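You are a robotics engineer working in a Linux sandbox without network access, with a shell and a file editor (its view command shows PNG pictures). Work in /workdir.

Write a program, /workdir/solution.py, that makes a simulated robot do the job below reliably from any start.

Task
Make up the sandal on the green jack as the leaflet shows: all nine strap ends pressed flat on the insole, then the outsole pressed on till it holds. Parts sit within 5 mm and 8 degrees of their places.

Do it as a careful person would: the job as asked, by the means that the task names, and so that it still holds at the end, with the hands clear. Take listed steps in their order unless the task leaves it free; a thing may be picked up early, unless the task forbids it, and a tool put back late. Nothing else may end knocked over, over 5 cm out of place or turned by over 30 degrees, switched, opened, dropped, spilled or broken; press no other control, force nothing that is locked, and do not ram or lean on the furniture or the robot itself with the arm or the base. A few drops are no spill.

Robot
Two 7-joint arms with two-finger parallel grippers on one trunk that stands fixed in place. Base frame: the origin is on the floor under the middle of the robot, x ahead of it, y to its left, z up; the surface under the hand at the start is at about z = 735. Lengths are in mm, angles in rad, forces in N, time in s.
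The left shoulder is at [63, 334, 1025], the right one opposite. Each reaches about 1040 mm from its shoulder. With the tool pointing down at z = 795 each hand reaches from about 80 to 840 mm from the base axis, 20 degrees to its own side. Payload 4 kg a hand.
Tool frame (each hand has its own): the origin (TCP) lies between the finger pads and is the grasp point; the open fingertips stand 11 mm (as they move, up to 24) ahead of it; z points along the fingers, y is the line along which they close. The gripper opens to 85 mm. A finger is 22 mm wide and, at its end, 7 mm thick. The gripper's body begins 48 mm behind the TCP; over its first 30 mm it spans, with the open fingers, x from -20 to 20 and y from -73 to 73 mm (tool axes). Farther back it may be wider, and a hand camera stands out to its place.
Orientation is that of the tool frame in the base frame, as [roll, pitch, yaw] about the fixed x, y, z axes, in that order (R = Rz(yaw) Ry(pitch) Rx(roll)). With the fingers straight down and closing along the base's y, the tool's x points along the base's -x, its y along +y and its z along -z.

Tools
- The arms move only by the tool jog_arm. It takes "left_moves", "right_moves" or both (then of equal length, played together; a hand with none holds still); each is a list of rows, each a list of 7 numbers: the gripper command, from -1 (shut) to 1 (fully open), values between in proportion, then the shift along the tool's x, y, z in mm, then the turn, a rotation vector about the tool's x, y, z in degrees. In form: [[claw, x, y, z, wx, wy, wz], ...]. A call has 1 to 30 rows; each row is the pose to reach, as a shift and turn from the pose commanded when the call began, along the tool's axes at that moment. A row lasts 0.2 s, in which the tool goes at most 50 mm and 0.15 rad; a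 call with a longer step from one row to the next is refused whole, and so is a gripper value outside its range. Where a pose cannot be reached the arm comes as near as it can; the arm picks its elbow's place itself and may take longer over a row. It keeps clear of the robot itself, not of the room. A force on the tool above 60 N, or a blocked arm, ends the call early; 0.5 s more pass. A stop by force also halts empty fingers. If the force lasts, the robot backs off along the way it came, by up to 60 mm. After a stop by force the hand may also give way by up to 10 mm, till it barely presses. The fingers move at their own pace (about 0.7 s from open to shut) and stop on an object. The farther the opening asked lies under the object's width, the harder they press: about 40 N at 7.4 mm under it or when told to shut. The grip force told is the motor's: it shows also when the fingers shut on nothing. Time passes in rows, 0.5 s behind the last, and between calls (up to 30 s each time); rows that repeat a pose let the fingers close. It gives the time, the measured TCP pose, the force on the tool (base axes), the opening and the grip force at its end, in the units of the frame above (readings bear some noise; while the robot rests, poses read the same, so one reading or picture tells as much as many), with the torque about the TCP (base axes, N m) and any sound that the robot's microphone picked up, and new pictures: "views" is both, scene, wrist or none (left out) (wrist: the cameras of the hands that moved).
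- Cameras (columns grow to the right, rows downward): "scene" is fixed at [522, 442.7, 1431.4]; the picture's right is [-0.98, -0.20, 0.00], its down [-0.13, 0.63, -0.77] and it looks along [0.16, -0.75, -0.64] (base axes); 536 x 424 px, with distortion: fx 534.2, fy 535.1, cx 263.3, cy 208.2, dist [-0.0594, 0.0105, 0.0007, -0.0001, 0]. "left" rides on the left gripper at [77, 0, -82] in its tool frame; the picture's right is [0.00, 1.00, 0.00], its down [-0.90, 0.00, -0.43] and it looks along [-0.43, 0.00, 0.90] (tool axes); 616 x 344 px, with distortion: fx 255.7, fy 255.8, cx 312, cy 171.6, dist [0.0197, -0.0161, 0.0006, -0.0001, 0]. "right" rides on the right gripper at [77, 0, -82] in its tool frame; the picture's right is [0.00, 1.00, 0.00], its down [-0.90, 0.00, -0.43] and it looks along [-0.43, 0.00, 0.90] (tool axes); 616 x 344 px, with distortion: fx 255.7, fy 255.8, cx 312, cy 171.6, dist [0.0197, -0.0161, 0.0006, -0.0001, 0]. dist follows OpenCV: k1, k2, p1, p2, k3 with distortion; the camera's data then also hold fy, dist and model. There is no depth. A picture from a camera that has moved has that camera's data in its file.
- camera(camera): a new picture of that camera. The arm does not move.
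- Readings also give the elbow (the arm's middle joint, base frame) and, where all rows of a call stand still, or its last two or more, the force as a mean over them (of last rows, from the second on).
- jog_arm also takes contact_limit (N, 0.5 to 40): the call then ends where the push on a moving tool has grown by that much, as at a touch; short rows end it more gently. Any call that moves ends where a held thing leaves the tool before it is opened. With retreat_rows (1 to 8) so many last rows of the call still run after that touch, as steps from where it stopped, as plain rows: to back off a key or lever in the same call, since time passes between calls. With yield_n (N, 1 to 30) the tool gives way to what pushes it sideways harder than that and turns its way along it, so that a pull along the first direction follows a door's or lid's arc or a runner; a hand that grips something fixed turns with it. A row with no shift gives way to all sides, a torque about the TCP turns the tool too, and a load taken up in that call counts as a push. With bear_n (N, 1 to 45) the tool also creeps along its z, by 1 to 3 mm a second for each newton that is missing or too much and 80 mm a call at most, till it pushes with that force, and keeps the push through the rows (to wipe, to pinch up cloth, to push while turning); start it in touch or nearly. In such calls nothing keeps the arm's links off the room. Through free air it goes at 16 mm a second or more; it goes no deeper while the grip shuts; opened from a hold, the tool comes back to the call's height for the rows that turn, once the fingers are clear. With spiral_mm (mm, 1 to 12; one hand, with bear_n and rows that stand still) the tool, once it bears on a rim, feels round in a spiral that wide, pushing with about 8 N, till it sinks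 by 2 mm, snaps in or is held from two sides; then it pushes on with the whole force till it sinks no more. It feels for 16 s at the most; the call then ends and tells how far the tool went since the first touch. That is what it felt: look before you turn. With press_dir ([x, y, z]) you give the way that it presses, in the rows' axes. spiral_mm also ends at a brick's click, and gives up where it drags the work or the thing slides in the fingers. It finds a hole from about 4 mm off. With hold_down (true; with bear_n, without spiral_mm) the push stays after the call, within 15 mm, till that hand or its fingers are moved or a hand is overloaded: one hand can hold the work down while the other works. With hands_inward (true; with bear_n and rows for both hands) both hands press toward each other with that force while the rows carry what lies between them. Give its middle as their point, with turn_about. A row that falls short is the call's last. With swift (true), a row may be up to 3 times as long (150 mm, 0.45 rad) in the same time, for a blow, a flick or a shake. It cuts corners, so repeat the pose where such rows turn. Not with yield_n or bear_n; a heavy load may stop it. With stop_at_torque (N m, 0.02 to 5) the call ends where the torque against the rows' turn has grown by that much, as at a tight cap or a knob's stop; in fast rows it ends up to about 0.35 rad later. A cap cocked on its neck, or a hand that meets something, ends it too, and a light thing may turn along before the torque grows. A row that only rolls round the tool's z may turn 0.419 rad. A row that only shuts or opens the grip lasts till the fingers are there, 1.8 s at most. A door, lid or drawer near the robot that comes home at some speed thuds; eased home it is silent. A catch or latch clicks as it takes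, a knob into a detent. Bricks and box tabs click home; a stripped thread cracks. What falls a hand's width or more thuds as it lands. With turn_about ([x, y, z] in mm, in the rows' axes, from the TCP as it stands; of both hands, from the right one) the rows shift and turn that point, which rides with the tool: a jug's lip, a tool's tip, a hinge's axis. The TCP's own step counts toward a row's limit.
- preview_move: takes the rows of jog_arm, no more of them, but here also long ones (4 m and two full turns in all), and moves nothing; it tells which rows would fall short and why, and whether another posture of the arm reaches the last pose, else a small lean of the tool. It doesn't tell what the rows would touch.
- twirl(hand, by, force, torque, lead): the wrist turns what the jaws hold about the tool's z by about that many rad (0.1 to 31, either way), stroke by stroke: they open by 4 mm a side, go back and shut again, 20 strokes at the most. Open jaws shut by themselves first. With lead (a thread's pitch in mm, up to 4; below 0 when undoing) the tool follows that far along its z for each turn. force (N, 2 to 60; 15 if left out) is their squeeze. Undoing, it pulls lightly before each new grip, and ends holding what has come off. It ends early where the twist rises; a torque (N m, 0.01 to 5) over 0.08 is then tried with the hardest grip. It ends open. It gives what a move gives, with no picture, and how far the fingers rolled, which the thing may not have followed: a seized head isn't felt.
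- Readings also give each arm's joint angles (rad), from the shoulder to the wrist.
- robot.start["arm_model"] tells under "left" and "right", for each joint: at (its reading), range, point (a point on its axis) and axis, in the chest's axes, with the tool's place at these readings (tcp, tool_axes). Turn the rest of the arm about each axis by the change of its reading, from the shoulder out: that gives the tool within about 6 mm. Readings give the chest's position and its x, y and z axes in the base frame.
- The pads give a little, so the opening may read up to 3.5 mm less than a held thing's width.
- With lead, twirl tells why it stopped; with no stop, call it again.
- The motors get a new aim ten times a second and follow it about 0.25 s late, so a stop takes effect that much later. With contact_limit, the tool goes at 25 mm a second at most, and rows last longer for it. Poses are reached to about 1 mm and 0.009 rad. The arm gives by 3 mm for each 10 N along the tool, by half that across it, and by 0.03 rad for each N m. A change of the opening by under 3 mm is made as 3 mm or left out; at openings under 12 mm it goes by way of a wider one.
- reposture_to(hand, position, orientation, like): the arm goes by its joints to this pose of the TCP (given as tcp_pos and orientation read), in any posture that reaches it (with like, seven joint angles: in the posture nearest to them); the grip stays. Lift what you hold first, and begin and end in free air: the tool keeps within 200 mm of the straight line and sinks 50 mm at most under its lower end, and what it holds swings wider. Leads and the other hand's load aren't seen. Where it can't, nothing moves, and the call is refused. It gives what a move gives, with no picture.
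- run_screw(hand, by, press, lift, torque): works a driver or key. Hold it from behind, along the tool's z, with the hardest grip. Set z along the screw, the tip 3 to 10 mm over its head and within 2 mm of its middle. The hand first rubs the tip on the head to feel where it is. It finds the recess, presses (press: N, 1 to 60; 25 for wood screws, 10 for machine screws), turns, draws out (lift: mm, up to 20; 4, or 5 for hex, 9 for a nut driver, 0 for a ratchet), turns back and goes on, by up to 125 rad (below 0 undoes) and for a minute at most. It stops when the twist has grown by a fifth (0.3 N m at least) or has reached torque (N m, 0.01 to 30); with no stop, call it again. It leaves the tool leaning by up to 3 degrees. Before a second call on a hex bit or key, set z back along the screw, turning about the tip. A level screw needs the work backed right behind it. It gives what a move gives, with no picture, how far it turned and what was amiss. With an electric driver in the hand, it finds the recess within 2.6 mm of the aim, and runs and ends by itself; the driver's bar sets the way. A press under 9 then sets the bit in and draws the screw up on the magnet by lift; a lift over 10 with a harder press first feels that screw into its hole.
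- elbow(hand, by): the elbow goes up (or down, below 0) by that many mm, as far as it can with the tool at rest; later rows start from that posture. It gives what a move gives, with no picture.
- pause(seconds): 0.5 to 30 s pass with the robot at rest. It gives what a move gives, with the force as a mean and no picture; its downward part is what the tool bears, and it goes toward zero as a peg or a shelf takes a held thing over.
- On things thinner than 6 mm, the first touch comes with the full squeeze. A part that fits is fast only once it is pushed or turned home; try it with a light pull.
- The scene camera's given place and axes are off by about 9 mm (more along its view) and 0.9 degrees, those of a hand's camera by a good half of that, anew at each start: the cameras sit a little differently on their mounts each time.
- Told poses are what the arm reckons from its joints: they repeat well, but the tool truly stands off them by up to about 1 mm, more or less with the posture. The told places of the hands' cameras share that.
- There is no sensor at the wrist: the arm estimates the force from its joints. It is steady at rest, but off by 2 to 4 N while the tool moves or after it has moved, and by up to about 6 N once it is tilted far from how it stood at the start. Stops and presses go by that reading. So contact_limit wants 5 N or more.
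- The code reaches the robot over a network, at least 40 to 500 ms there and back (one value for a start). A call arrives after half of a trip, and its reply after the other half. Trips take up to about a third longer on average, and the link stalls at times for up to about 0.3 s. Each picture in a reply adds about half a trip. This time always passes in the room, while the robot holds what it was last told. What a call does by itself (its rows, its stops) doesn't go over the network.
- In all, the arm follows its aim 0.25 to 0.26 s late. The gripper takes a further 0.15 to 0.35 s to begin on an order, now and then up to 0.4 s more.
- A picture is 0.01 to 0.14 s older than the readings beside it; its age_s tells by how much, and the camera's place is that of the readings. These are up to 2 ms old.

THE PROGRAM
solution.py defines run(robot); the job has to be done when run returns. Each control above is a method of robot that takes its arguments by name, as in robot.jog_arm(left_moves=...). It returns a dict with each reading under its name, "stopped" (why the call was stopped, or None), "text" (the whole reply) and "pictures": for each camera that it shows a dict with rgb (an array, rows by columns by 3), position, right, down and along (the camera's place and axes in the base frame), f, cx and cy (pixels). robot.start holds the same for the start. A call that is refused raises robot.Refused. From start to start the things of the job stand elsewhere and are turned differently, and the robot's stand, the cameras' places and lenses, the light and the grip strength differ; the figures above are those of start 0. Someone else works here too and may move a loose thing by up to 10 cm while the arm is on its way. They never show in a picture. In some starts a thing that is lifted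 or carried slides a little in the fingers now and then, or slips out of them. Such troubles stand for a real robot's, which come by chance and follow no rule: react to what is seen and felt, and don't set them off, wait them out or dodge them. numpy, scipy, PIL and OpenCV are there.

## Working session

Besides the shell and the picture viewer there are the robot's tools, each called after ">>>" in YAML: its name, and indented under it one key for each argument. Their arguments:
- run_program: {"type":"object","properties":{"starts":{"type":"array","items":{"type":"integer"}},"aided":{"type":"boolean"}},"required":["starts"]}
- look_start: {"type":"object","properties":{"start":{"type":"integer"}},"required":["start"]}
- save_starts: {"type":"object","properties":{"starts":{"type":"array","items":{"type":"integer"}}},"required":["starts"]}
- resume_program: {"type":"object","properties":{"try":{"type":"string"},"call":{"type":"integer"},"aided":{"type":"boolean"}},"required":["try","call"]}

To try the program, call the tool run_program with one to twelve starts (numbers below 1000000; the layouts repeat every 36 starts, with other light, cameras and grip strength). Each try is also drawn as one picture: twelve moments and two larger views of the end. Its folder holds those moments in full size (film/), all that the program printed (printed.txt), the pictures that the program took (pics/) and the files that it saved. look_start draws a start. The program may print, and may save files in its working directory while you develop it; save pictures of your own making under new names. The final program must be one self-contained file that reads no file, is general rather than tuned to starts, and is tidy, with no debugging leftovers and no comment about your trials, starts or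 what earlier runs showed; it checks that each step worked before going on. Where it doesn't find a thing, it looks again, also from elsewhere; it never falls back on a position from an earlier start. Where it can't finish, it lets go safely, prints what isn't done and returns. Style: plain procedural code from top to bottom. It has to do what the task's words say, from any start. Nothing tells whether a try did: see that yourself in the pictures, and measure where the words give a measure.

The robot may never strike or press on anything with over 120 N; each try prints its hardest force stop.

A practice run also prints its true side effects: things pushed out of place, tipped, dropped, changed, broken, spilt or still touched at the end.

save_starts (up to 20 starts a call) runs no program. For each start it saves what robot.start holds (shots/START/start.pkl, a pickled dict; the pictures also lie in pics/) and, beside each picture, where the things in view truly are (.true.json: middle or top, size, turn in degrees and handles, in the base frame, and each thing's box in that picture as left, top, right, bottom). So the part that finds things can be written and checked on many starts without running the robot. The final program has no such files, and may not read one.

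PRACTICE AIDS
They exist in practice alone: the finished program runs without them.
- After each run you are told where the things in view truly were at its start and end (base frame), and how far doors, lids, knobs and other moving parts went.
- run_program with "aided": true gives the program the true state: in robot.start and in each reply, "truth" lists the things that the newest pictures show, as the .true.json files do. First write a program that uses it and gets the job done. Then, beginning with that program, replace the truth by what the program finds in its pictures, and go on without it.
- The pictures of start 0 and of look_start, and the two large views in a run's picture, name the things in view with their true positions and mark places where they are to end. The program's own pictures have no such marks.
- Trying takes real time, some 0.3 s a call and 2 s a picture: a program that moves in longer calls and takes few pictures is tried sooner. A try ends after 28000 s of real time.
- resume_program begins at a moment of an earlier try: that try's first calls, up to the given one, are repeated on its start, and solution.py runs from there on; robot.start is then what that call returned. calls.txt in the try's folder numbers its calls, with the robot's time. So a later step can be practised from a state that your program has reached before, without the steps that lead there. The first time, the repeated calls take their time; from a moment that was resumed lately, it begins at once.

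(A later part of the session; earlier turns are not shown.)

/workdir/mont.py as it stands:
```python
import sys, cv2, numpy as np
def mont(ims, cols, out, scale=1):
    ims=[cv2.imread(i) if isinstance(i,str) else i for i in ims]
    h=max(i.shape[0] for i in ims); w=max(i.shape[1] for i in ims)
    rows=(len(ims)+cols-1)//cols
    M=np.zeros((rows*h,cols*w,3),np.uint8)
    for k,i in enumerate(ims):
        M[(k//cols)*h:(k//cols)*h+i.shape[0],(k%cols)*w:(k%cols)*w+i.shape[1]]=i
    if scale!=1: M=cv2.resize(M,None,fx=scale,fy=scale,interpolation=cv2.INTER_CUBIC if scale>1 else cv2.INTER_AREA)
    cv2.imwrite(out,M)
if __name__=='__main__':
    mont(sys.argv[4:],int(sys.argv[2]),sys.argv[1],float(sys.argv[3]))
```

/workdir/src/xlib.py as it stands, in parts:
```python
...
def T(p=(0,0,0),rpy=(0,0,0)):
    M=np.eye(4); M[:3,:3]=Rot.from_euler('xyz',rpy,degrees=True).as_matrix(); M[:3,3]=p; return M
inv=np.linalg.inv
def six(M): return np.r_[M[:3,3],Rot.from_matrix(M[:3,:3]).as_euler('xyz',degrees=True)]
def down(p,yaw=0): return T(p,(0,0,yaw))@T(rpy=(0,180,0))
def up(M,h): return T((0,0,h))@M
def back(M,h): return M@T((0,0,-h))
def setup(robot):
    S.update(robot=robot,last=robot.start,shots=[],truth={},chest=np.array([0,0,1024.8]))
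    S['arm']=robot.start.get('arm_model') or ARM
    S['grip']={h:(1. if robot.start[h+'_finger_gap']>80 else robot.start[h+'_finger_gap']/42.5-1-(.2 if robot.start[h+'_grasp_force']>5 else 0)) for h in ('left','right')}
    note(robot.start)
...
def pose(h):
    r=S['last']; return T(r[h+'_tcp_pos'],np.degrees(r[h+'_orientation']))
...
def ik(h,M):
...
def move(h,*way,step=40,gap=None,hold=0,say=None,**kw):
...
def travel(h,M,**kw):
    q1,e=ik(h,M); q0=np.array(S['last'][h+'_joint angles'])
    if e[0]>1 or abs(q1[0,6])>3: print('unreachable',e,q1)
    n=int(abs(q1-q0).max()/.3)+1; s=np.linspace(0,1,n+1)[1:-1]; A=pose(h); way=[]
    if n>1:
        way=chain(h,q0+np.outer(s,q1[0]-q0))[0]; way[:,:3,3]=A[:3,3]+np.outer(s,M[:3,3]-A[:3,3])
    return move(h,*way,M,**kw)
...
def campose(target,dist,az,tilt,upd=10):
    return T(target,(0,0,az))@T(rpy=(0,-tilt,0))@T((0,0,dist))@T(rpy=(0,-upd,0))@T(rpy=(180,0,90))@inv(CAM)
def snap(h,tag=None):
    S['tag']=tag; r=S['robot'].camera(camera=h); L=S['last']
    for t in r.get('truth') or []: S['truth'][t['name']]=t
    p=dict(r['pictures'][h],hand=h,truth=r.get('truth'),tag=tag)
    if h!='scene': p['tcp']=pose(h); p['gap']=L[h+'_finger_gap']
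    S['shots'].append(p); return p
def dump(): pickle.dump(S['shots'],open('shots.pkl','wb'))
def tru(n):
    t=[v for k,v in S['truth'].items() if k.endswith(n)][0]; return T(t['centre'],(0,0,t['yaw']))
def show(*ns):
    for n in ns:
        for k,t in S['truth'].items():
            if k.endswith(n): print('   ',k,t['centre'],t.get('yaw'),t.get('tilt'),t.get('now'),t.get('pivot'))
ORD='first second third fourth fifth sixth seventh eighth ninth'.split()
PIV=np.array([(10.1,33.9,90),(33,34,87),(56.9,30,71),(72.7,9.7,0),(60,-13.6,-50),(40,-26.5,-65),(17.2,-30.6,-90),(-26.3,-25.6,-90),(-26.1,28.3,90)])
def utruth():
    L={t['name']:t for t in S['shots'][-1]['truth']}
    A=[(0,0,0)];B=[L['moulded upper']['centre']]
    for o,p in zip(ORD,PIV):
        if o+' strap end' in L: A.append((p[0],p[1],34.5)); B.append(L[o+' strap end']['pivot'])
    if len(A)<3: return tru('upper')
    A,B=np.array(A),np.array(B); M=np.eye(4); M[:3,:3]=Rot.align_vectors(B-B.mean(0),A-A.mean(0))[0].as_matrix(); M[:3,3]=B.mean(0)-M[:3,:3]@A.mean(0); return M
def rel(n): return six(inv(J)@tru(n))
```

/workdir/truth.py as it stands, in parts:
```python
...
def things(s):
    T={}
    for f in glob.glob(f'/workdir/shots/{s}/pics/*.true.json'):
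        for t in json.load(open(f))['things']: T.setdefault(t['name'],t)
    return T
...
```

>>> resume_program:
  try: "008_start29"
  call: 39
  aided: true

```text
start 29: the program ran to its end; ended at 76 s after 11 calls; force stops 0; side effects: none; picture: runs/009_start29/film.png
truly, at the start (base frame, mm): moulded upper middle [405.0, 97.0, 769.0], turned -65.0 degrees; drilled last middle [638.0, -256.0, 786.0], turned -30.0 degrees; cemented insole middle [794.0, -232.0, 749.0], turned -83.0 degrees; filled outsole middle [747.0, 3.0, 742.0], turned -73.0 degrees; ninth strap end middle [424.0, 135.0, 811.0], turned to 125.0 degrees (shut 0.0, open 125.0); first strap end middle [444.0, 105.0, 810.0], turned to 125.0 degrees (shut 0.0, open 125.0); second strap end middle [454.0, 84.0, 810.0], turned to 125.0 degrees (shut 0.0, open 125.0); eighth strap end middle [366.0, 108.0, 811.0], turned to 125.0 degrees (shut 0.0, open 125.0); third strap end middle [461.0, 59.0, 810.0], turned to 125.0 degrees (shut 0.0, open 125.0); seventh strap end middle [381.0, 67.0, 810.0], turned to 125.0 degrees (shut 0.0, open 125.0); sixth strap end middle [395.0, 47.0, 810.0], turned to 125.0 degrees (shut 0.0, open 125.0); fifth strap end middle [417.0, 33.0, 810.0], turned to 125.0 degrees (shut 0.0, open 125.0); fourth strap end middle [447.0, 32.0, 810.0], turned to 125.0 degrees (shut 0.0, open 125.0); peg block middle [617.0, -245.0, 753.0], turned -30.0 degrees; left footbed middle [609.0, -394.0, 750.0], turned 5.0 degrees; rib rest middle [608.0, -394.0, 741.0], turned 5.0 degrees
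truly, at the end (base frame, mm): moulded upper middle [618.0, -94.0, 819.0], turned 5.0 degrees; drilled last middle [617.0, -92.0, 817.0], turned 5.0 degrees; cemented insole middle [794.0, -232.0, 749.0], turned -83.0 degrees; filled outsole middle [747.0, 3.0, 742.0], turned -73.0 degrees; eighth strap end middle [595.0, -127.0, 861.0], turned to 125.0 degrees (shut 0.0, open 125.0); ninth strap end middle [589.0, -63.0, 861.0], turned to 125.0 degrees (shut 0.0, open 125.0); first strap end middle [625.0, -55.0, 860.0], turned to 125.0 degrees (shut 0.0, open 125.0); seventh strap end middle [639.0, -127.0, 860.0], turned to 125.0 degrees (shut 0.0, open 125.0); second strap end middle [648.0, -53.0, 860.0], turned to 125.0 degrees (shut 0.0, open 125.0); sixth strap end middle [663.0, -120.0, 860.0], turned to 125.0 degrees (shut 0.0, open 125.0); third strap end middle [673.0, -55.0, 860.0], turned to 125.0 degrees (shut 0.0, open 125.0); fifth strap end middle [682.0, -105.0, 860.0], turned to 125.0 degrees (shut 0.0, open 125.0); fourth strap end middle [694.0, -77.0, 859.0], turned to 125.0 degrees (shut 0.0, open 125.0); peg block middle [617.0, -245.0, 753.0], turned -30.0 degrees; polishing cloth middle [532.0, 341.0, 755.0], its own corners [[500.0, 457.0, 738.0], [529.0, 358.0, 736.0], [633.0, 242.0, 736.0], [483.0, 376.0, 748.0]], 20% lying open; toe rest middle [478.0, 51.0, 753.0], turned 8.0 degrees
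truly, parts that move: ninth strap end turns from 0 (shut) to 125 (open) degrees: 125 at the start, 125 to 125 on the way, 125 at the end; first strap end turns from 0 (shut) to 125 (open) degrees: 125 at the start, 125 to 125 on the way, 125 at the end; second strap end turns from 0 (shut) to 125 (open) degrees: 125 at the start, 125 to 125 on the way, 125 at the end; eighth strap end turns from 0 (shut) to 125 (open) degrees: 125 at the start, 125 to 125 on the way, 125 at the end; third strap end turns from 0 (shut) to 125 (open) degrees: 125 at the start, 125 to 125 on the way, 125 at the end; seventh strap end turns from 0 (shut) to 125 (open) degrees: 125 at the start, 125 to 125 on the way, 125 at the end; sixth strap end turns from 0 (shut) to 125 (open) degrees: 125 at the start, 125 to 125 on the way, 125 at the end; fifth strap end turns from 0 (shut) to 125 (open) degrees: 125 at the start, 125 to 125 on the way, 125 at the end
[ 46.6  -1.4  34.5 179.8   0.1   1. ]
above t 62.6 right None at [572.  -97.9 931.7] err [ 0.4 -0.6 -0.7 -0.  -0.1 -0.3] F [0.7, -0.3, -0.4] gap 45.9 39.0 None
near t 65.2 right None at [571.6 -99.4 880. ] err [-0.2  0.8  1.  -0.  -0.1 -0.2] F [-0.7, -0.8, -0.8] gap 45.9 38.7 None
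[  6.6  -1.  111.    0.    0.    0.8] [ 5.3 -2.2 84.6  0.2  2.1  0.1]
down t 68.3 right None at [571.  -97.9 850.7] err [-0.6 -0.7 -3.7  0.1  0.6  0.2] F [-3.6, -0.4, 5.0] gap 45.9 38.5 None
[ 5.7  0.1 82.   0.   0.  -0.2] [ 6.7 -2.1 84.6 -0.3  1.1  0.4]
bear t 70.5 right None at [570.6 -97.8 850.3] err [-0.4 -0.1  0.4 -0.   0.1 -0. ] F [-7.4, -2.8, 13.0] gap 45.9 38.3 None
[ 5.7  0.1 82.   0.   0.  -0.2] [ 6.6 -2.1 84.4 -0.1  0.6  0.1]
open t 73.5 right None at [570.6 -97.9 850.4] err [-0.   0.1 -0.1  0.   0.  -0. ] F [-0.9, 0.1, 1.8] gap 56.1 0.0 None
out t 75.7 right None at [574.  -98.4 973.4] err [ 2.3  0.1  7.6 -0.  -0.6 -0.2] F [-0.8, 0.3, 1.6] gap 56.1 0.1 None
[ 5.7  0.1 82.   0.   0.  -0.2] [ 6.9 -2.  84.4  0.  -0.   0.1]
    drilled last [617.0, -92.0, 817.0] 5.0 0 None None
    moulded upper [618.0, -94.0, 819.0] 5.0 0 None None
```

```bash
cd /workdir; cat > src/x2.py <<'E'
J=T((611.3,-92.6,735),(0,0,5.16))
def pick(h,G,gap,width):
    travel(h,up(back(G,40),110),gap=gap,say='over')
    move(h,back(G,40)); move(h,G,step=15,contact_limit=6,say='in')
    move(h,gap=0,hold=5,say='shut')
def run(robot):
    setup(robot); h='right'
    I=T((794,-232,749),(0,0,-83))
    for az,t in ((97,0),(97,-25),(150,0),(180,20)):
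        travel(h,campose(I[:3,3],230,az,t),gap=85); snap(h,'insole')
    G=down((-48,-1.5,-2.8+21.3),180)
    pick(h,I@G,60,42); snap(h); show('insole')
    move(h,up(I@G,25),step=6,say='lift'); move(h,up(I@G,170),say='lift'); snap(h); show('insole')
    H=inv(pose(h))@tru('insole'); print(six(H),six(inv(G)))
    P=J@T((6,0,115.2))@inv(H)
    travel(h,up(P,70)); move(h,up(P,35),say='above'); snap(h); print(rel('insole'))
    move(h,up(P,6),step=8,contact_limit=5,say='near'); snap(h); print(rel('insole'))
    move(h,up(P,-3),step=2,contact_limit=5,say='down'); snap(h); print(rel('insole'))
    move(h,gap=56,hold=4,say='open')
    move(h,up(P,40),up(P,130),step=20,say='out'); snap(h); print(rel('insole'),rel('last'),six(inv(J)@utruth()))
    show('insole')
    dump()
E
cat src/arm.py src/xlib.py src/x2.py > solution.py; tail -3 runs/009_start29/calls.txt
```

```text
48 73.5 s jog_arm
49 75.7 s jog_arm
50 75.8 s camera
```

>>> resume_program:
  try: "009_start29"
  call: 49
  aided: true

```text
start 29: the program ran to its end; ended at 110 s after 26 calls; force stops 0; side effects: none; picture: runs/010_start29/film.png
truly, at the start (base frame, mm): moulded upper middle [405.0, 97.0, 769.0], turned -65.0 degrees; drilled last middle [638.0, -256.0, 786.0], turned -30.0 degrees; cemented insole middle [794.0, -232.0, 749.0], turned -83.0 degrees; filled outsole middle [747.0, 3.0, 742.0], turned -73.0 degrees; ninth strap end middle [424.0, 135.0, 811.0], turned to 125.0 degrees (shut 0.0, open 125.0); first strap end middle [444.0, 105.0, 810.0], turned to 125.0 degrees (shut 0.0, open 125.0); second strap end middle [454.0, 84.0, 810.0], turned to 125.0 degrees (shut 0.0, open 125.0); eighth strap end middle [366.0, 108.0, 811.0], turned to 125.0 degrees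 (shut 0.0, open 125.0); third strap end middle [461.0, 59.0, 810.0], turned to 125.0 degrees (shut 0.0, open 125.0); seventh strap end middle [381.0, 67.0, 810.0], turned to 125.0 degrees (shut 0.0, open 125.0); sixth strap end middle [395.0, 47.0, 810.0], turned to 125.0 degrees (shut 0.0, open 125.0); fifth strap end middle [417.0, 33.0, 810.0], turned to 125.0 degrees (shut 0.0, open 125.0); fourth strap end middle [447.0, 32.0, 810.0], turned to 125.0 degrees (shut 0.0, open 125.0); peg block middle [617.0, -245.0, 753.0], turned -30.0 degrees; left footbed middle [609.0, -394.0, 750.0], turned 5.0 degrees; rib rest middle [608.0, -394.0, 741.0], turned 5.0 degrees
truly, at the end (base frame, mm): moulded upper middle [618.0, -94.0, 819.0], turned 5.0 degrees; drilled last middle [617.0, -92.0, 817.0], turned 5.0 degrees; cemented insole middle [794.0, -232.0, 749.0], turned -83.0 degrees; filled outsole middle [747.0, 3.0, 742.0], turned -73.0 degrees; eighth strap end middle [595.0, -127.0, 861.0], turned to 125.0 degrees (shut 0.0, open 125.0); ninth strap end middle [589.0, -63.0, 861.0], turned to 125.0 degrees (shut 0.0, open 125.0); seventh strap end middle [639.0, -127.0, 860.0], turned to 125.0 degrees (shut 0.0, open 125.0); first strap end middle [625.0, -55.0, 860.0], turned to 125.0 degrees (shut 0.0, open 125.0); sixth strap end middle [663.0, -120.0, 860.0], turned to 125.0 degrees (shut 0.0, open 125.0); second strap end middle [648.0, -53.0, 860.0], turned to 125.0 degrees (shut 0.0, open 125.0); fifth strap end middle [682.0, -105.0, 860.0], turned to 125.0 degrees (shut 0.0, open 125.0); third strap end middle [673.0, -55.0, 860.0], turned to 125.0 degrees (shut 0.0, open 125.0); fourth strap end middle [694.0, -77.0, 859.0], turned to 125.0 degrees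 (shut 0.0, open 125.0); polishing cloth middle [532.0, 341.0, 755.0], its own corners [[500.0, 457.0, 738.0], [529.0, 358.0, 736.0], [633.0, 242.0, 736.0], [483.0, 376.0, 748.0]], 20% lying open; peg block middle [617.0, -245.0, 753.0], turned -30.0 degrees; toe rest middle [478.0, 51.0, 753.0], turned 8.0 degrees
truly, parts that move: ninth strap end turns from 0 (shut) to 125 (open) degrees: 125 at the start, 125 to 125 on the way, 125 at the end; first strap end turns from 0 (shut) to 125 (open) degrees: 125 at the start, 125 to 125 on the way, 125 at the end; second strap end turns from 0 (shut) to 125 (open) degrees: 125 at the start, 125 to 125 on the way, 125 at the end; eighth strap end turns from 0 (shut) to 125 (open) degrees: 125 at the start, 125 to 125 on the way, 125 at the end; third strap end turns from 0 (shut) to 125 (open) degrees: 125 at the start, 125 to 125 on the way, 125 at the end; seventh strap end turns from 0 (shut) to 125 (open) degrees: 125 at the start, 125 to 125 on the way, 125 at the end; sixth strap end turns from 0 (shut) to 125 (open) degrees: 125 at the start, 125 to 125 on the way, 125 at the end; fifth strap end turns from 0 (shut) to 125 (open) degrees: 125 at the start, 125 to 125 on the way, 125 at the end
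unreachable [265.1] [[ 0.3  1.5  0.2  0.2  0.   1.9 -1.7]]
None t 77.8 right None at [ 656.8 -130.4  936.3] err [-48.2 123.8 -71.6  -0.5 -16.7 -50.7] F [-2.5, -0.1, 2.0] gap 85.2 0.0 None
unreachable [346.7] [[ 0.4  1.7  0.5  0.2  0.2  1.9 -1.7]]
None t 78.8 right None at [ 656.5 -131.2  936.9] err [ 48.2 124.2 -78.5  22.  -31.  -60.1] F [-0.3, 1.8, 1.0] gap 85.2 0.0 None
unreachable [274.8] [[ 0.1  1.5  0.1  0.2 -0.1  1.9 -0.2]]
None t 82.9 right None at [ 759.3 -214.2  882.2] err [-30.  -17.8  10.2  -5.1   7.9  27.3] F [-1.2, 1.2, 1.3] gap 85.2 0.0 None
unreachable [252.4] [[ 0.2  1.4  0.1  0.2 -0.1  1.9 -1.7]]
over t 84.1 right None at [ 758.3 -214.1  882.1] err [ 25.9  31.8  35.4  -7.2   3.8 -55.1] F [-0.5, -0.2, 1.9] gap 60.0 0.1 None
None t 86.3 right None at [ 761.  -208.7  868.1] err [ 20.9  28.4 -60.6  -5.4   4.  -44.8] F [-2.0, 1.4, 1.6] gap 60.0 0.0 None
in t 89.7 right None at [ 770.3 -198.4  823.4] err [ 11.8  17.9 -55.9  -2.2   3.2 -25.2] F [-0.3, 0.4, 2.3] gap 60.0 0.1 None
shut t 92.5 right None at [ 770.4 -198.9  823.6] err [ 0.5  0.2 -0.2  0.1 -0.3 -0. ] F [-0.4, -0.4, 2.5] gap 0.0 31.3 None
    cemented insole [794.0, -232.0, 749.0] -83.0 0 None None
lift t 94.8 right None at [ 775.1 -193.1  809.9] err [  7.1  12.5 -17.4  -0.5   1.9 -14.2] F [-0.6, 0.2, -0.7] gap 0.0 31.4 None
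lift t 96.9 right None at [ 774.6 -192.3  831.1] err [  6.2  12.9 106.4   0.1   1.8 -11.9] F [-0.7, 0.0, 0.5] gap 0.0 31.0 None
    cemented insole [794.0, -232.0, 749.0] -83.0 0 None None
[ 41.3  -5.4  83.4 179.5  -1.7  11.9] [ 48.   -1.5  18.5 180.    0.   -0. ]
above t 101.9 right None at [ 577.2 -110.3  967.3] err [ 0.2  0.2  0.  -0.3 -0.  -0.4] F [-0.4, -0.8, 0.4] gap 0.0 31.3 None
[ 169.4 -155.3   14.     0.     0.   -88.2]
near t 103.8 right None at [ 577.1 -110.4  937.6] err [0.  0.3 0.7 0.2 0.  0.2] F [0.2, 0.0, 2.3] gap 0.0 31.1 None
[ 169.4 -155.3   14.     0.     0.   -88.2]
down t 105.6 right None at [ 576.9 -110.2  929.5] err [-0.1  0.  -0.2  0.2  0.   0.2] F [0.0, -1.6, 0.6] gap 0.0 31.2 None
[ 169.4 -155.3   14.     0.     0.   -88.2]
open t 107.9 right None at [ 577.  -110.1  929.7] err [ 0.1 -0.1 -0.2 -0.   0.  -0. ] F [-0.1, -1.6, 0.6] gap 56.4 0.0 None
out t 110.2 right None at [ 576.8 -109.9 1062.1] err [-0.1 -0.3  0.2 -0.3  0.   0.2] F [-1.0, 0.6, 1.4] gap 56.4 0.0 None
[ 169.4 -155.3   14.     0.     0.   -88.2] [ 5.7  0.1 82.   0.   0.  -0.2] [ 6.9 -2.  84.4  0.  -0.   0.1]
    cemented insole [794.0, -232.0, 749.0] -83.0 0 None None
```

```bash
cd /workdir; export OMP_NUM_THREADS=1 OPENBLAS_NUM_THREADS=1; cat > t.py <<'E'
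import sys; sys.path.insert(0,'src')
from xlib import *
from truth import things
SH={'L':np.array([60,330,1025]),'R':np.array([60,-330,1025])}
def need(P,xs,betas,z):
    best=(99,)
    for h in 'LR':
        for x in xs:
            for b in betas:
                for a in sorted(range(-40,41),key=abs):
                    if abs(a)>=best[0]: break
                    G=P@T((x,0,z),(a,0,0))@T(rpy=(0,-b,0)); w=(G@[0,0,329,1])[:3]
                    if np.linalg.norm(w-SH[h])<727: best=(abs(a),h,x,b); break
    return best
for s in range(36):
    t=things(s); o=[]
    for n in ('cemented insole','filled outsole'):
        if n not in t: o.append('none'); continue
        P=T(t[n]['centre'],(0,0,t[n]['yaw']))
        if n[0]=='c': o.append(f"{t[n]['centre'][:2]} {t[n]['yaw']} heel {need(P,[-48],[0,15,-15,30,45],-2)} any {need(P,[-48,28],[0,15,-15,30,-30,45,-45],-2)}")
        else: o.append(f"{t[n]['centre'][:2]} {t[n]['yaw']} heel {need(P,[-20,-48,28],[0,15,-15,30,45],-5)} any {need(P,[-20,-48,28],[0,15,-15,30,-30,45,-45],-5)}")
    print(s,' | '.join(o).replace('.0','').replace("'",''))
E
python t.py
```

```text
0 [759, -328] -123 heel (0, R, -48, -15) any (0, R, -48, -15) | [824, -131] 102 heel (11, R, -20, 0) any (5, L, 28, -45)
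1 [793, -228] -89 heel (2, R, -48, -15) any (2, R, -48, -15) | [782, -6] -88 heel (0, L, -20, 45) any (0, L, -20, 45)
2 [775, -104] -98 heel (2, R, -48, -15) any (0, R, -48, -30) | [708, 145] -101 heel (0, L, -20, 0) any (0, L, -20, 0)
3 [741, -267] -51 heel (0, L, -48, 30) any (0, L, -48, 30) | [785, -11] 94 heel (5, R, -20, 30) any (0, L, -20, -45)
4 [753, -289] -68 heel (0, L, -48, 45) any (0, L, -48, 45) | [821, -36] 105 heel (11, L, 28, -15) any (0, L, -20, -45)
5 [681, -358] -67 heel (0, L, -48, 45) any (0, L, -48, 45) | [770, -103] -86 heel (0, L, -20, 45) any (0, L, -20, 45)
6 [768, -361] -99 heel (0, R, -48, 0) any (0, R, -48, 0) | [795, -67] -107 heel (0, R, 28, -15) any (0, R, -20, -30)
7 [745, -393] -98 heel (0, R, -48, 0) any (0, R, -48, 0) | [753, -89] -81 heel (0, L, -20, 30) any (0, L, -20, 30)
8 [786, -222] -83 heel (2, R, -48, -15) any (2, R, -48, -15) | [679, 42] -81 heel (0, L, -20, 0) any (0, L, -20, 0)
9 [782, -316] -89 heel (0, R, -48, 0) any (0, R, -48, 0) | [745, -134] -73 heel (0, L, -20, 30) any (0, L, -20, 30)
10 [790, -203] -94 heel (2, R, -48, -15) any (0, R, -48, -30) | [696, -8] 101 heel (0, L, -20, -15) any (0, L, -20, -15)
11 [775, -127] -72 heel (0, L, -48, 30) any (0, L, -48, 30) | [725, 39] -72 heel (0, L, -20, 0) any (0, L, -20, 0)
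12 [768, -270] -64 heel (0, L, -48, 45) any (0, L, -48, 45) | [742, -22] -68 heel (0, L, -20, 15) any (0, L, -20, 15)
13 [685, -417] -63 heel (0, L, -48, 45) any (0, L, -48, 45) | [765, -127] -70 heel (0, L, -20, 30) any (0, L, -20, 30)
14 [778, -308] -86 heel (0, R, -48, 0) any (0, R, -48, 0) | [770, -2] -92 heel (0, L, -20, 45) any (0, L, -20, 45)
15 [778, -236] -88 heel (0, R, -48, -15) any (0, R, -48, -15) | [754, 0] -89 heel (0, L, -20, 30) any (0, L, -20, 30)
16 [770, -109] -71 heel (0, L, -48, 30) any (0, L, -48, 30) | [774, 69] -80 heel (0, L, -20, 15) any (0, L, -20, 15)
17 [799, -160] -76 heel (0, L, -48, 45) any (0, L, -48, 45) | [756, 37] -67 heel (0, L, -20, 15) any (0, L, -20, 15)
18 [737, -319] -107 heel (0, R, -48, 0) any (0, R, -48, 0) | [738, -38] -81 heel (0, L, -20, 15) any (0, L, -20, 15)
19 [773, -184] -87 heel (0, R, -48, -15) any (0, R, -48, -15) | [709, 69] -89 heel (0, L, -20, 0) any (0, L, -20, 0)
20 [794, -368] -100 heel (1, R, -48, -15) any (1, R, -48, -15) | [688, -447] 78 heel (0, R, -20, 0) any (0, R, -20, 0)
21 [754, -237] -97 heel (0, R, -48, 0) any (0, R, -48, 0) | [738, 45] -79 heel (0, L, -20, 0) any (0, L, -20, 0)
22 [749, -337] -85 heel (0, R, -48, 0) any (0, R, -48, 0) | [710, 27] 116 heel (0, L, -20, -15) any (0, L, -20, -15)
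23 [816, -235] -88 heel (7, R, -48, -15) any (7, R, -48, -15) | [749, 11] -81 heel (0, L, -20, 15) any (0, L, -20, 15)
24 [729, -299] -64 heel (0, L, -48, 30) any (0, L, -48, 30) | [764, -38] -85 heel (0, L, -20, 30) any (0, L, -20, 30)
25 [733, -308] -91 heel (0, R, -48, 0) any (0, R, -48, 0) | [738, -12] 81 heel (0, R, -20, 15) any (0, L, -20, -45)
26 [780, -173] -77 heel (0, L, -48, 45) any (0, L, -48, 45) | [734, 72] -69 heel (0, L, -20, 0) any (0, L, -20, 0)
27 [790, -325] -112 heel (0, R, -48, -15) any (0, R, -48, -15) | [781, -20] -94 heel (3, R, 28, -15) any (0, R, -20, -45)
28 [751, -228] -103 heel (0, R, -48, 0) any (0, R, -48, 0) | [718, -1] 105 heel (0, L, -20, -15) any (0, L, -20, -15)
29 [794, -232] -83 heel (3, R, -48, -15) any (3, R, -48, -15) | [747, 3] -73 heel (0, L, -20, 15) any (0, L, -20, 15)
30 [805, -218] -45 heel (0, L, -48, 30) any (0, L, -48, 30) | [741, 56] -86 heel (0, L, -20, 0) any (0, L, -20, 0)
31 [747, -349] -91 heel (0, R, -48, 0) any (0, R, -48, 0) | [788, -130] 104 heel (6, R, -20, 0) any (0, L, -20, -45)
32 [921, -35] -67 heel (10, L, -48, 45) any (10, L, -48, 45) | [804, 253] -58 heel (0, L, -20, 15) any (0, L, -20, 15)
33 [799, -98] -80 heel (0, L, -48, 45) any (0, L, -48, 45) | [766, 92] 91 heel (0, L, -20, -15) any (0, L, -20, -15)
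34 [804, -341] -95 heel (3, R, -48, -15) any (3, R, -48, -15) | [830, -133] -85 heel (11, R, -20, -15) any (11, R, -20, -15)
35 [812, -174] -94 heel (7, R, -48, -15) any (3, R, 28, -30) | [688, 48] -83 heel (0, L, -20, 0) any (0, L, -20, 0)
```

```bash
cd /workdir; cat > src/x2.py <<'E'
J=T((611.3,-92.6,735),(0,0,5.16))
def run(robot):
    setup(robot); h='right'
    I=T((794,-232,749),(0,0,-83))
    travel(h,down((600,-230,950),180),gap=85)
    for az,t,d in ((180,15,230),(150,20,200),(210,20,200),(120,30,200)):
        M=campose(I[:3,3],d,az,t)
        if ik(h,M)[1][0]<1: travel(h,M); snap(h,'insole')
    G=T((-48,-1.5,-5.5),(8,0,0))@down((0,0,21.3),180)
    travel(h,T((-60,0,130))@I@G,gap=60,say='over')
    move(h,back(I@G,25)); move(h,I@G,step=15,contact_limit=6,say='in'); snap(h)
    move(h,gap=0,hold=5,say='shut'); snap(h); show('insole')
    move(h,up(I@G,25),step=6,say='lift'); move(h,T((-60,0,150))@I@G,say='lift'); snap(h); show('insole')
    H=inv(pose(h))@tru('insole'); print(six(H),six(inv(G)))
    H=H@T(rpy=(0,0,0))
    P=J@T((6,0,115.2))@inv(H)
    travel(h,up(P,70)); move(h,up(P,35),say='above'); snap(h); print(rel('insole')); show('insole')
    move(h,up(P,8),step=8,contact_limit=5,say='near'); snap(h); print(rel('insole'))
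    move(h,up(P,-3),step=2,contact_limit=5,say='down'); snap(h); print(rel('insole')); show('insole')
    move(h,gap=56,hold=4,say='open')
    move(h,up(P,40),up(P,130),step=20,say='out'); snap(h); print(rel('insole'),rel('last'),six(inv(J)@utruth()))
    show('insole')
    dump()
E
cat src/arm.py src/xlib.py src/x2.py > solution.py
```

```text
(no output)
```

>>> resume_program:
  try: "009_start29"
  call: 49
  aided: true

```text
start 29: the program ran to its end; ended at 102 s after 20 calls; force stops 0; side effects: none; picture: runs/011_start29/film.png
truly, at the start (base frame, mm): moulded upper middle [405.0, 97.0, 769.0], turned -65.0 degrees; drilled last middle [638.0, -256.0, 786.0], turned -30.0 degrees; cemented insole middle [794.0, -232.0, 749.0], turned -83.0 degrees; filled outsole middle [747.0, 3.0, 742.0], turned -73.0 degrees; ninth strap end middle [424.0, 135.0, 811.0], turned to 125.0 degrees (shut 0.0, open 125.0); first strap end middle [444.0, 105.0, 810.0], turned to 125.0 degrees (shut 0.0, open 125.0); second strap end middle [454.0, 84.0, 810.0], turned to 125.0 degrees (shut 0.0, open 125.0); eighth strap end middle [366.0, 108.0, 811.0], turned to 125.0 degrees (shut 0.0, open 125.0); third strap end middle [461.0, 59.0, 810.0], turned to 125.0 degrees (shut 0.0, open 125.0); seventh strap end middle [381.0, 67.0, 810.0], turned to 125.0 degrees (shut 0.0, open 125.0); sixth strap end middle [395.0, 47.0, 810.0], turned to 125.0 degrees (shut 0.0, open 125.0); fifth strap end middle [417.0, 33.0, 810.0], turned to 125.0 degrees (shut 0.0, open 125.0); fourth strap end middle [447.0, 32.0, 810.0], turned to 125.0 degrees (shut 0.0, open 125.0); peg block middle [617.0, -245.0, 753.0], turned -30.0 degrees; left footbed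 middle [609.0, -394.0, 750.0], turned 5.0 degrees; rib rest middle [608.0, -394.0, 741.0], turned 5.0 degrees
truly, at the end (base frame, mm): moulded upper middle [618.0, -94.0, 819.0], turned 5.0 degrees; drilled last middle [617.0, -92.0, 817.0], turned 5.0 degrees; cemented insole middle [617.0, -93.0, 850.0], turned 5.0 degrees; filled outsole middle [747.0, 3.0, 742.0], turned -73.0 degrees; eighth strap end middle [595.0, -127.0, 861.0], turned to 125.0 degrees (shut 0.0, open 125.0); ninth strap end middle [589.0, -63.0, 861.0], turned to 125.0 degrees (shut 0.0, open 125.0); first strap end middle [625.0, -55.0, 860.0], turned to 125.0 degrees (shut 0.0, open 125.0); seventh strap end middle [639.0, -127.0, 860.0], turned to 125.0 degrees (shut 0.0, open 125.0); second strap end middle [648.0, -53.0, 860.0], turned to 125.0 degrees (shut 0.0, open 125.0); sixth strap end middle [663.0, -120.0, 860.0], turned to 125.0 degrees (shut 0.0, open 125.0); third strap end middle [673.0, -55.0, 860.0], turned to 125.0 degrees (shut 0.0, open 125.0); fifth strap end middle [682.0, -105.0, 860.0], turned to 125.0 degrees (shut 0.0, open 125.0); fourth strap end middle [694.0, -77.0, 860.0], turned to 125.0 degrees (shut 0.0, open 125.0); polishing cloth middle [532.0, 341.0, 755.0], its own corners [[500.0, 457.0, 738.0], [529.0, 358.0, 736.0], [633.0, 242.0, 736.0], [483.0, 376.0, 748.0]], 20% lying open; peg block middle [617.0, -245.0, 753.0], turned -30.0 degrees; toe rest middle [478.0, 51.0, 753.0], turned 8.0 degrees
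truly, parts that move: ninth strap end turns from 0 (shut) to 125 (open) degrees: 125 at the start, 125 to 125 on the way, 125 at the end; first strap end turns from 0 (shut) to 125 (open) degrees: 125 at the start, 125 to 125 on the way, 125 at the end; second strap end turns from 0 (shut) to 125 (open) degrees: 125 at the start, 125 to 125 on the way, 125 at the end; eighth strap end turns from 0 (shut) to 125 (open) degrees: 125 at the start, 125 to 125 on the way, 125 at the end; third strap end turns from 0 (shut) to 125 (open) degrees: 125 at the start, 125 to 125 on the way, 125 at the end; seventh strap end turns from 0 (shut) to 125 (open) degrees: 125 at the start, 125 to 125 on the way, 125 at the end; sixth strap end turns from 0 (shut) to 125 (open) degrees: 125 at the start, 125 to 125 on the way, 125 at the end; fifth strap end turns from 0 (shut) to 125 (open) degrees: 125 at the start, 125 to 125 on the way, 125 at the end
over t 81.2 right None at [ 724.6 -185.8  895.4] err [ 1.  -0.9 -0.7 -0.   0.3  0. ] F [1.2, 1.3, 1.3] gap 60.0 0.1 None
in t 84.0 right None at [ 783.4 -185.5  764. ] err [ 0.6  0.5  0.5 -0.  -0.2  0.1] F [0.1, -2.6, 0.9] gap 60.0 0.1 None
shut t 86.8 right None at [ 783.4 -185.5  764.2] err [-0.  -0.  -0.2  0.   0.   0. ] F [-0.9, -2.2, 2.1] gap 43.5 38.7 None
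    cemented insole [794.0, -233.0, 749.0] -83.0 0 None None
lift t 88.5 right None at [ 784.2 -184.9  789.4] err [ 0.1 -0.4  0.3 -0.  -0.2  0.1] F [0.2, -0.5, -0.4] gap 43.5 38.8 None
lift t 90.1 right None at [ 722.5 -184.5  914.3] err [-0.5  1.2  0.1  0.1  0.2 -0.4] F [-1.9, -0.5, 2.3] gap 43.5 38.4 None
    cemented insole [733.0, -232.0, 900.0] -82.0 2 None None
[ 48.4  -2.3  15.  171.9  -0.4  -0.6] [ 48.   -2.3  16.1 172.    0.   -0. ]
above t 94.3 right None at [570.2 -99.6 900. ] err [ 0.9 -0.6 -0.4  0.1 -0.  -0.1] F [-1.0, -0.7, 0.8] gap 43.5 38.0 None
[  6.7  -0.  150.    0.    0.   -0.2]
    cemented insole [618.0, -92.0, 885.0] 5.0 3 None None
near t 96.2 right None at [ 568.9 -100.5  872.5] err [-0.4  0.3 -0.   0.1 -0.  -0.1] F [-0.1, 0.1, 1.2] gap 43.5 37.7 None
[  6.6  -1.  123.    0.    0.   -0.2]
down t 98.1 right stopped in row 6 (right hand): the force on the tool changed by as much as was asked; the commanded pose now lies on the row's line, as far along as the tool got at [ 568.7 -100.6  865.6] err [-0.6 -0.2 -4.1  0.1 -0.  -0.1] F [-0.3, -1.5, 1.7] gap 43.5 37.7 None
[  5.6  -0.9 116.    0.    0.   -0.2]
    cemented insole [617.0, -93.0, 851.0] 5.0 3 None None
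open t 100.3 right None at [ 568.7 -100.6  865.6] err [-0. -0.  0.  0.  0.  0.] F [-0.5, -1.4, 1.3] gap 56.7 0.1 None
out t 102.3 right None at [569.2 -99.5 994.5] err [-0.1 -0.7  0.1  0.1 -0.  -0.1] F [-2.3, 0.3, 1.9] gap 56.7 0.0 None
[  5.6  -0.9 115.    0.    0.   -0.2] [ 5.7  0.1 82.   0.   0.  -0.2] [ 6.9 -2.  84.4  0.  -0.   0.1]
    cemented insole [617.0, -93.0, 850.0] 5.0 0 None None
```

```bash
cd /workdir; tail -2 runs/011_start29/calls.txt; cat > src/x2.py <<'E'
J=T((611.3,-92.6,735),(0,0,5.16))
U=J@T((6.9,-2,84.4))
def run(robot):
    setup(robot); h='right'
    move(h,U@down((0,0,100),180),gap=0,hold=3)
    for k,F in zip(range(9),(6,10,14,18,25,10,10,14,14)):
        x,y,a=PIV[k]; o=np.array([np.cos(np.radians(a)),np.sin(np.radians(a)),0]); r=11*abs(o[0])+7*abs(o[1])
        at=lambda d,z:U@down(np.array([x,y,34.5+24+z])+o*d,180)
        move(h,at(r+15,24),step=30)
        move(h,at(r+15,5),at(-8,5),step=5,say='sweep %d'%k)
        if k<2: snap(h); show(ORD[k]+' strap end')
        move(h,hold=8,bear_n=F,say='press %d'%F)
        move(h,at(-8,30),step=15,say='up')
        if k in(0,4,8): snap(h); show('strap end')
    move(h,U@down((-20,0,170),180),gap=85); snap(h); show('strap end','insole','last','upper')
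    robot.pause(seconds=10); snap(h); show('strap end')
    dump()
E
cat src/arm.py src/xlib.py src/x2.py > solution.py
```

```text
68 102.3 s jog_arm
69 102.3 s camera
```

>>> resume_program:
  try: "011_start29"
  call: 68
  aided: true

```text
start 29: the program ran to its end; ended at 185 s after 46 calls; force stops 0; side effects: none; picture: runs/012_start29/film.png
truly, at the start (base frame, mm): moulded upper middle [405.0, 97.0, 769.0], turned -65.0 degrees; drilled last middle [638.0, -256.0, 786.0], turned -30.0 degrees; cemented insole middle [794.0, -232.0, 749.0], turned -83.0 degrees; filled outsole middle [747.0, 3.0, 742.0], turned -73.0 degrees; ninth strap end middle [424.0, 135.0, 811.0], turned to 125.0 degrees (shut 0.0, open 125.0); first strap end middle [444.0, 105.0, 810.0], turned to 125.0 degrees (shut 0.0, open 125.0); second strap end middle [454.0, 84.0, 810.0], turned to 125.0 degrees (shut 0.0, open 125.0); eighth strap end middle [366.0, 108.0, 811.0], turned to 125.0 degrees (shut 0.0, open 125.0); third strap end middle [461.0, 59.0, 810.0], turned to 125.0 degrees (shut 0.0, open 125.0); seventh strap end middle [381.0, 67.0, 810.0], turned to 125.0 degrees (shut 0.0, open 125.0); sixth strap end middle [395.0, 47.0, 810.0], turned to 125.0 degrees (shut 0.0, open 125.0); fifth strap end middle [417.0, 33.0, 810.0], turned to 125.0 degrees (shut 0.0, open 125.0); fourth strap end middle [447.0, 32.0, 810.0], turned to 125.0 degrees (shut 0.0, open 125.0); peg block middle [617.0, -245.0, 753.0], turned -30.0 degrees; left footbed middle [609.0, -394.0, 750.0], turned 5.0 degrees; rib rest middle [608.0, -394.0, 741.0], turned 5.0 degrees
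truly, at the end (base frame, mm): moulded upper middle [618.0, -95.0, 819.0], turned 6.0 degrees; drilled last middle [616.0, -92.0, 816.0], turned 6.0 degrees; cemented insole middle [614.0, -93.0, 850.0], turned 6.0 degrees; filled outsole middle [747.0, 3.0, 742.0], turned -73.0 degrees; eighth strap end middle [594.0, -114.0, 854.0], turned to 0.2 degrees (shut 0.0, open 125.0); ninth strap end middle [590.0, -78.0, 854.0], turned to 0.2 degrees (shut 0.0, open 125.0); first strap end middle [626.0, -67.0, 854.0], turned to 0.2 degrees (shut 0.0, open 125.0); seventh strap end middle [638.0, -116.0, 854.0], turned to 0.2 degrees (shut 0.0, open 125.0); second strap end middle [648.0, -65.0, 854.0], turned to 0.2 degrees (shut 0.0, open 125.0); sixth strap end middle [657.0, -110.0, 854.0], turned to 0.2 degrees (shut 0.0, open 125.0); fifth strap end middle [674.0, -97.0, 854.0], turned to 0.2 degrees (shut 0.0, open 125.0); third strap end middle [670.0, -66.0, 854.0], turned to 0.2 degrees (shut 0.0, open 125.0); fourth strap end middle [682.0, -78.0, 854.0], turned to 0.2 degrees (shut 0.0, open 125.0); polishing cloth middle [532.0, 341.0, 755.0], its own corners [[500.0, 457.0, 738.0], [529.0, 358.0, 736.0], [633.0, 242.0, 736.0], [483.0, 376.0, 748.0]], 20% lying open; peg block middle [617.0, -245.0, 753.0], turned -30.0 degrees; toe rest middle [478.0, 51.0, 753.0], turned 8.0 degrees
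truly, parts that move: ninth strap end turns from 0 (shut) to 125 (open) degrees: 125 at the start, 0.2 to 125 on the way, 0.2 at the end; first strap end turns from 0 (shut) to 125 (open) degrees: 125 at the start, 0.2 to 125 on the way, 0.2 at the end; second strap end turns from 0 (shut) to 125 (open) degrees: 125 at the start, 0.2 to 125 on the way, 0.2 at the end; eighth strap end turns from 0 (shut) to 125 (open) degrees: 125 at the start, 0.2 to 125 on the way, 0.2 at the end; third strap end turns from 0 (shut) to 125 (open) degrees: 125 at the start, -2 to 125 on the way, 0.2 at the end; seventh strap end turns from 0 (shut) to 125 (open) degrees: 125 at the start, -1.7 to 125 on the way, 0.2 at the end; sixth strap end turns from 0 (shut) to 125 (open) degrees: 125 at the start, -2 to 125 on the way, 0.2 at the end; fifth strap end turns from 0 (shut) to 125 (open) degrees: 125 at the start, -2 to 125 on the way, 0.2 at the end
 [ 0.5 -2.5  6.2  0.2  0.4 -0. ] F [-2.1, 0.4, 14.1] gap 0.0 29.0 None
up t 172.3 right None at [590.4 -78.2 897.9] err [-0.3  2.1 10.  -0.5  0.  -0.3] F [0.5, -0.8, 3.0] gap 0.0 31.2 None
    eighth strap end [594.0, -114.0, 854.0] None None 0.2 [595.0, -123.0, 854.0]
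    ninth strap end [590.0, -78.0, 854.0] None None 0.2 [590.0, -69.0, 854.0]
    first strap end [626.0, -67.0, 854.0] None None 0.2 [625.0, -60.0, 854.0]
    seventh strap end [638.0, -116.0, 854.0] None None 0.2 [639.0, -123.0, 854.0]
    second strap end [648.0, -65.0, 854.0] None None 0.2 [648.0, -57.0, 854.0]
    sixth strap end [657.0, -110.0, 854.0] None None 0.2 [661.0, -117.0, 854.0]
    fifth strap end [674.0, -97.0, 854.0] None None 0.2 [680.0, -102.0, 854.0]
    fourth strap end [682.0, -78.0, 854.0] None None 0.2 [690.0, -78.0, 854.0]
    third strap end [670.0, -66.0, 854.0] None None 0.2 [672.0, -59.0, 854.0]
    eighth strap end [594.0, -114.0, 854.0] None None 0.2 [595.0, -123.0, 854.0]
    ninth strap end [590.0, -78.0, 854.0] None None 0.2 [590.0, -69.0, 854.0]
    first strap end [626.0, -67.0, 854.0] None None 0.2 [625.0, -60.0, 854.0]
    seventh strap end [638.0, -116.0, 854.0] None None 0.2 [639.0, -123.0, 854.0]
    second strap end [648.0, -65.0, 854.0] None None 0.2 [648.0, -57.0, 854.0]
    sixth strap end [657.0, -110.0, 854.0] None None 0.2 [661.0, -117.0, 854.0]
    fifth strap end [674.0, -97.0, 854.0] None None 0.2 [680.0, -102.0, 854.0]
    fourth strap end [682.0, -78.0, 854.0] None None 0.2 [690.0, -78.0, 854.0]
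    third strap end [670.0, -66.0, 854.0] None None 0.2 [672.0, -59.0, 854.0]
    cemented insole [614.0, -93.0, 850.0] 6.0 0 None None
    drilled last [616.0, -92.0, 816.0] 6.0 0 None None
    moulded upper [618.0, -95.0, 819.0] 6.0 0 None None
    eighth strap end [594.0, -114.0, 854.0] None None 0.2 [595.0, -123.0, 854.0]
    ninth strap end [590.0, -78.0, 854.0] None None 0.2 [590.0, -69.0, 854.0]
    first strap end [626.0, -67.0, 854.0] None None 0.2 [625.0, -60.0, 854.0]
    seventh strap end [638.0, -116.0, 854.0] None None 0.2 [639.0, -123.0, 854.0]
    second strap end [648.0, -65.0, 854.0] None None 0.2 [648.0, -57.0, 854.0]
    sixth strap end [657.0, -110.0, 854.0] None None 0.2 [661.0, -117.0, 854.0]
    fifth strap end [674.0, -97.0, 854.0] None None 0.2 [680.0, -102.0, 854.0]
    fourth strap end [682.0, -78.0, 854.0] None None 0.2 [690.0, -78.0, 854.0]
    third strap end [670.0, -66.0, 854.0] None None 0.2 [672.0, -59.0, 854.0]
```

```bash
cd /workdir; grep -v "strap end \[" runs/012_start29/printed.txt | head -40; grep -n "first strap\|second strap" runs/012_start29/printed.txt | head -5;  python mont.py v/a.png 3 1 runs/012_start29/pics/0*[0-9]_{left,right}.png; tail -4 runs/012_start29/calls.txt
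```

```text
sweep 0 t 108.0 right None at [626.5 -67.9 883.1] err [ 0.4  0.7 -0.2  0.6  0.1 -0.1] F [-2.3, 0.4, 0.7] gap 0.0 31.2 None
press 6 t 110.5 right None at [626.6 -66.5 877.5] err [ 0.2 -1.3  5.6  0.   0.   0. ] F [-1.8, 1.4, 5.9] gap 0.0 28.6 None
up t 111.7 right None at [625.6 -67.7 905.2] err [-0.5  0.4  2.7 -0.4  0.1 -0.1] F [-1.1, 0.5, 1.6] gap 0.0 31.0 None
sweep 1 t 115.7 right None at [648.5 -65.  883.1] err [ 0.1 -0.1 -0.2  0.2  0.2  0.1] F [-0.3, 0.7, 0.3] gap 0.0 30.9 None
press 10 t 118.3 right None at [648.9 -61.9 876. ] err [ 0.7 -3.   7.1  0.3  0.3 -0.1] F [-1.5, 1.2, 10.1] gap 0.0 28.7 None
up t 119.5 right None at [648.4 -68.  902.2] err [-0.3  2.8  5.7 -0.1 -0.1 -0.1] F [0.2, 0.0, 1.1] gap 0.0 31.2 None
sweep 2 t 123.3 right None at [670.4 -66.4 883.2] err [ 0.  -0.3 -0.3 -0.1 -0.1 -0.1] F [0.5, 0.4, 1.5] gap 0.0 30.7 None
press 14 t 125.7 right None at [671.  -64.1 875.1] err [ 0.8 -2.2  8.1  0.3  0.4  0. ] F [0.0, 1.7, 12.6] gap 0.0 28.7 None
up t 127.0 right None at [669.2 -68.4 897.9] err [-1.4  1.5 10.  -0.1 -0.1 -0.1] F [0.0, 0.2, 1.2] gap 0.0 31.4 None
sweep 3 t 130.9 right None at [682.8 -78.6 884.4] err [ 0.9  0.2 -1.5 -0.1  0.3 -0.1] F [-1.0, 0.4, 1.9] gap 0.0 31.8 None
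press 18 t 133.3 right None at [683.9 -78.  875. ] err [ 1.1 -0.5  9.4  0.2  0.4  0. ] F [-0.5, 1.2, 17.6] gap 0.0 28.3 None
up t 134.5 right None at [679.9 -77.9 894.2] err [-2.  -0.8 13.7 -0.6 -0.5 -0.1] F [-1.2, -0.1, 1.5] gap 0.0 31.0 None
sweep 4 t 138.7 right None at [673.5 -95.8 882.1] err [-0.1 -0.7  0.8  0.1  0.  -0.2] F [0.8, -1.7, 1.5] gap 0.0 30.9 None
press 25 t 141.1 right None at [675.2 -95.5 875.3] err [ 1.7 -0.1  6.8  0.3  0.6 -0.1] F [-5.2, -1.1, 25.2] gap 0.0 29.0 None
up t 142.5 right None at [671.9 -96.6 889.3] err [-1.8 -0.  18.6 -0.6 -0.6 -0.2] F [0.1, 0.2, 0.1] gap 0.0 31.1 None
sweep 5 t 146.5 right None at [ 656.2 -109.6  882.7] err [-0.3 -0.3  0.2  0.  -0.2  0.2] F [-0.6, -0.4, 1.7] gap 0.0 31.6 None
press 10 t 148.9 right None at [ 658.  -110.4  876.2] err [ 1.7  1.   6.5 -0.1  0.3 -0. ] F [-1.7, -1.5, 10.1] gap 0.0 29.0 None
up t 150.2 right None at [ 654.7 -109.7  901.1] err [-1.8 -0.3  6.8  0.  -0.1 -0.3] F [0.1, 0.1, 1.8] gap 0.0 31.6 None
sweep 6 t 154.2 right None at [ 637.7 -115.2  882.3] err [ 0.2  0.3  0.6  0.  -0.1  0.1] F [-0.8, -0.3, 3.0] gap 0.0 30.9 None
press 10 t 156.6 right None at [ 638.2 -116.1  876.8] err [ 0.4  0.9  5.5 -0.1  0.2 -0. ] F [-0.4, -1.8, 10.0] gap 0.0 29.0 None
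up t 157.7 right None at [ 637.1 -113.9  901.6] err [-0.3 -1.1  6.3  0.  -0.1  0.1] F [-0.9, 1.3, 2.3] gap 0.0 31.4 None
sweep 7 t 161.3 right None at [ 594.1 -112.9  882.9] err [ 0.4 -0.9  0.   0.  -0.1  0.1] F [-0.2, 0.4, 1.0] gap 0.0 30.6 None
press 14 t 163.7 right None at [ 593.9 -113.1  877.3] err [-0.2  0.2  5.6 -0.   0.1 -0. ] F [-2.8, -2.0, 13.4] gap 0.0 28.9 None
up t 164.9 right None at [ 593.5 -113.8  900.1] err [-0.2 -0.1  7.8  0.  -0.1  0.1] F [-1.8, -0.3, 0.3] gap 0.0 31.4 None
sweep 8 t 168.7 right None at [590.  -76.4 883.3] err [-0.6  0.2 -0.4  0.1 -0.1  0.2] F [-0.3, 1.4, 1.7] gap 0.0 31.3 None
press 14 t 171.1 right None at [590.3 -73.9 877.1] err [ 0.5 -2.5  6.2  0.2  0.4 -0. ] F [-2.1, 0.4, 14.1] gap 0.0 29.0 None
up t 172.3 right None at [590.4 -78.2 897.9] err [-0.3  2.1 10.  -0.5  0.  -0.3] F [0.5, -0.8, 3.0] gap 0.0 31.2 None
    cemented insole [614.0, -93.0, 850.0] 6.0 0 None None
    drilled last [616.0, -92.0, 816.0] 6.0 0 None None
    moulded upper [618.0, -95.0, 819.0] 6.0 0 None None
2:    first strap end [626.0, -66.0, 857.0] None None 25.0 [625.0, -60.0, 854.0]
7:    first strap end [626.0, -67.0, 854.0] None None 0.2 [625.0, -60.0, 854.0]
9:    second strap end [648.0, -54.0, 860.0] None None 125.0 [648.0, -58.0, 854.0]
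15:    second strap end [649.0, -65.0, 857.0] None None 25.3 [648.0, -58.0, 854.0]
29:    first strap end [625.0, -66.0, 854.0] None None 0.2 [624.0, -58.0, 854.0]
111 173.7 s jog_arm
112 173.8 s camera
113 184.4 s pause
114 184.5 s camera[ WARN:0@0.008] global loadsave.cpp:275 findDecoder imread_('runs/012_start29/pics/0*[0-9]_left.png'): can't open/read file: check file path/integrity
Traceback (most recent call last):
  File "/workdir/mont.py", line 12, in <module>
    mont(sys.argv[4:],int(sys.argv[2]),sys.argv[1],float(sys.argv[3]))
    ~~~~^^^^^^^^^^^^^^^^^^^^^^^^^^^^^^^^^^^^^^^^^^^^^^^^^^^^^^^^^^^^^^
  File "/workdir/mont.py", line 4, in mont
    h=max(i.shape[0] for i in ims); w=max(i.shape[1] for i in ims)
  File "/workdir/mont.py", line 4, in <genexpr>
    h=max(i.shape[0] for i in ims); w=max(i.shape[1] for i in ims)
          ^^^^^^^
AttributeError: 'NoneType' object has no attribute 'shape'
```

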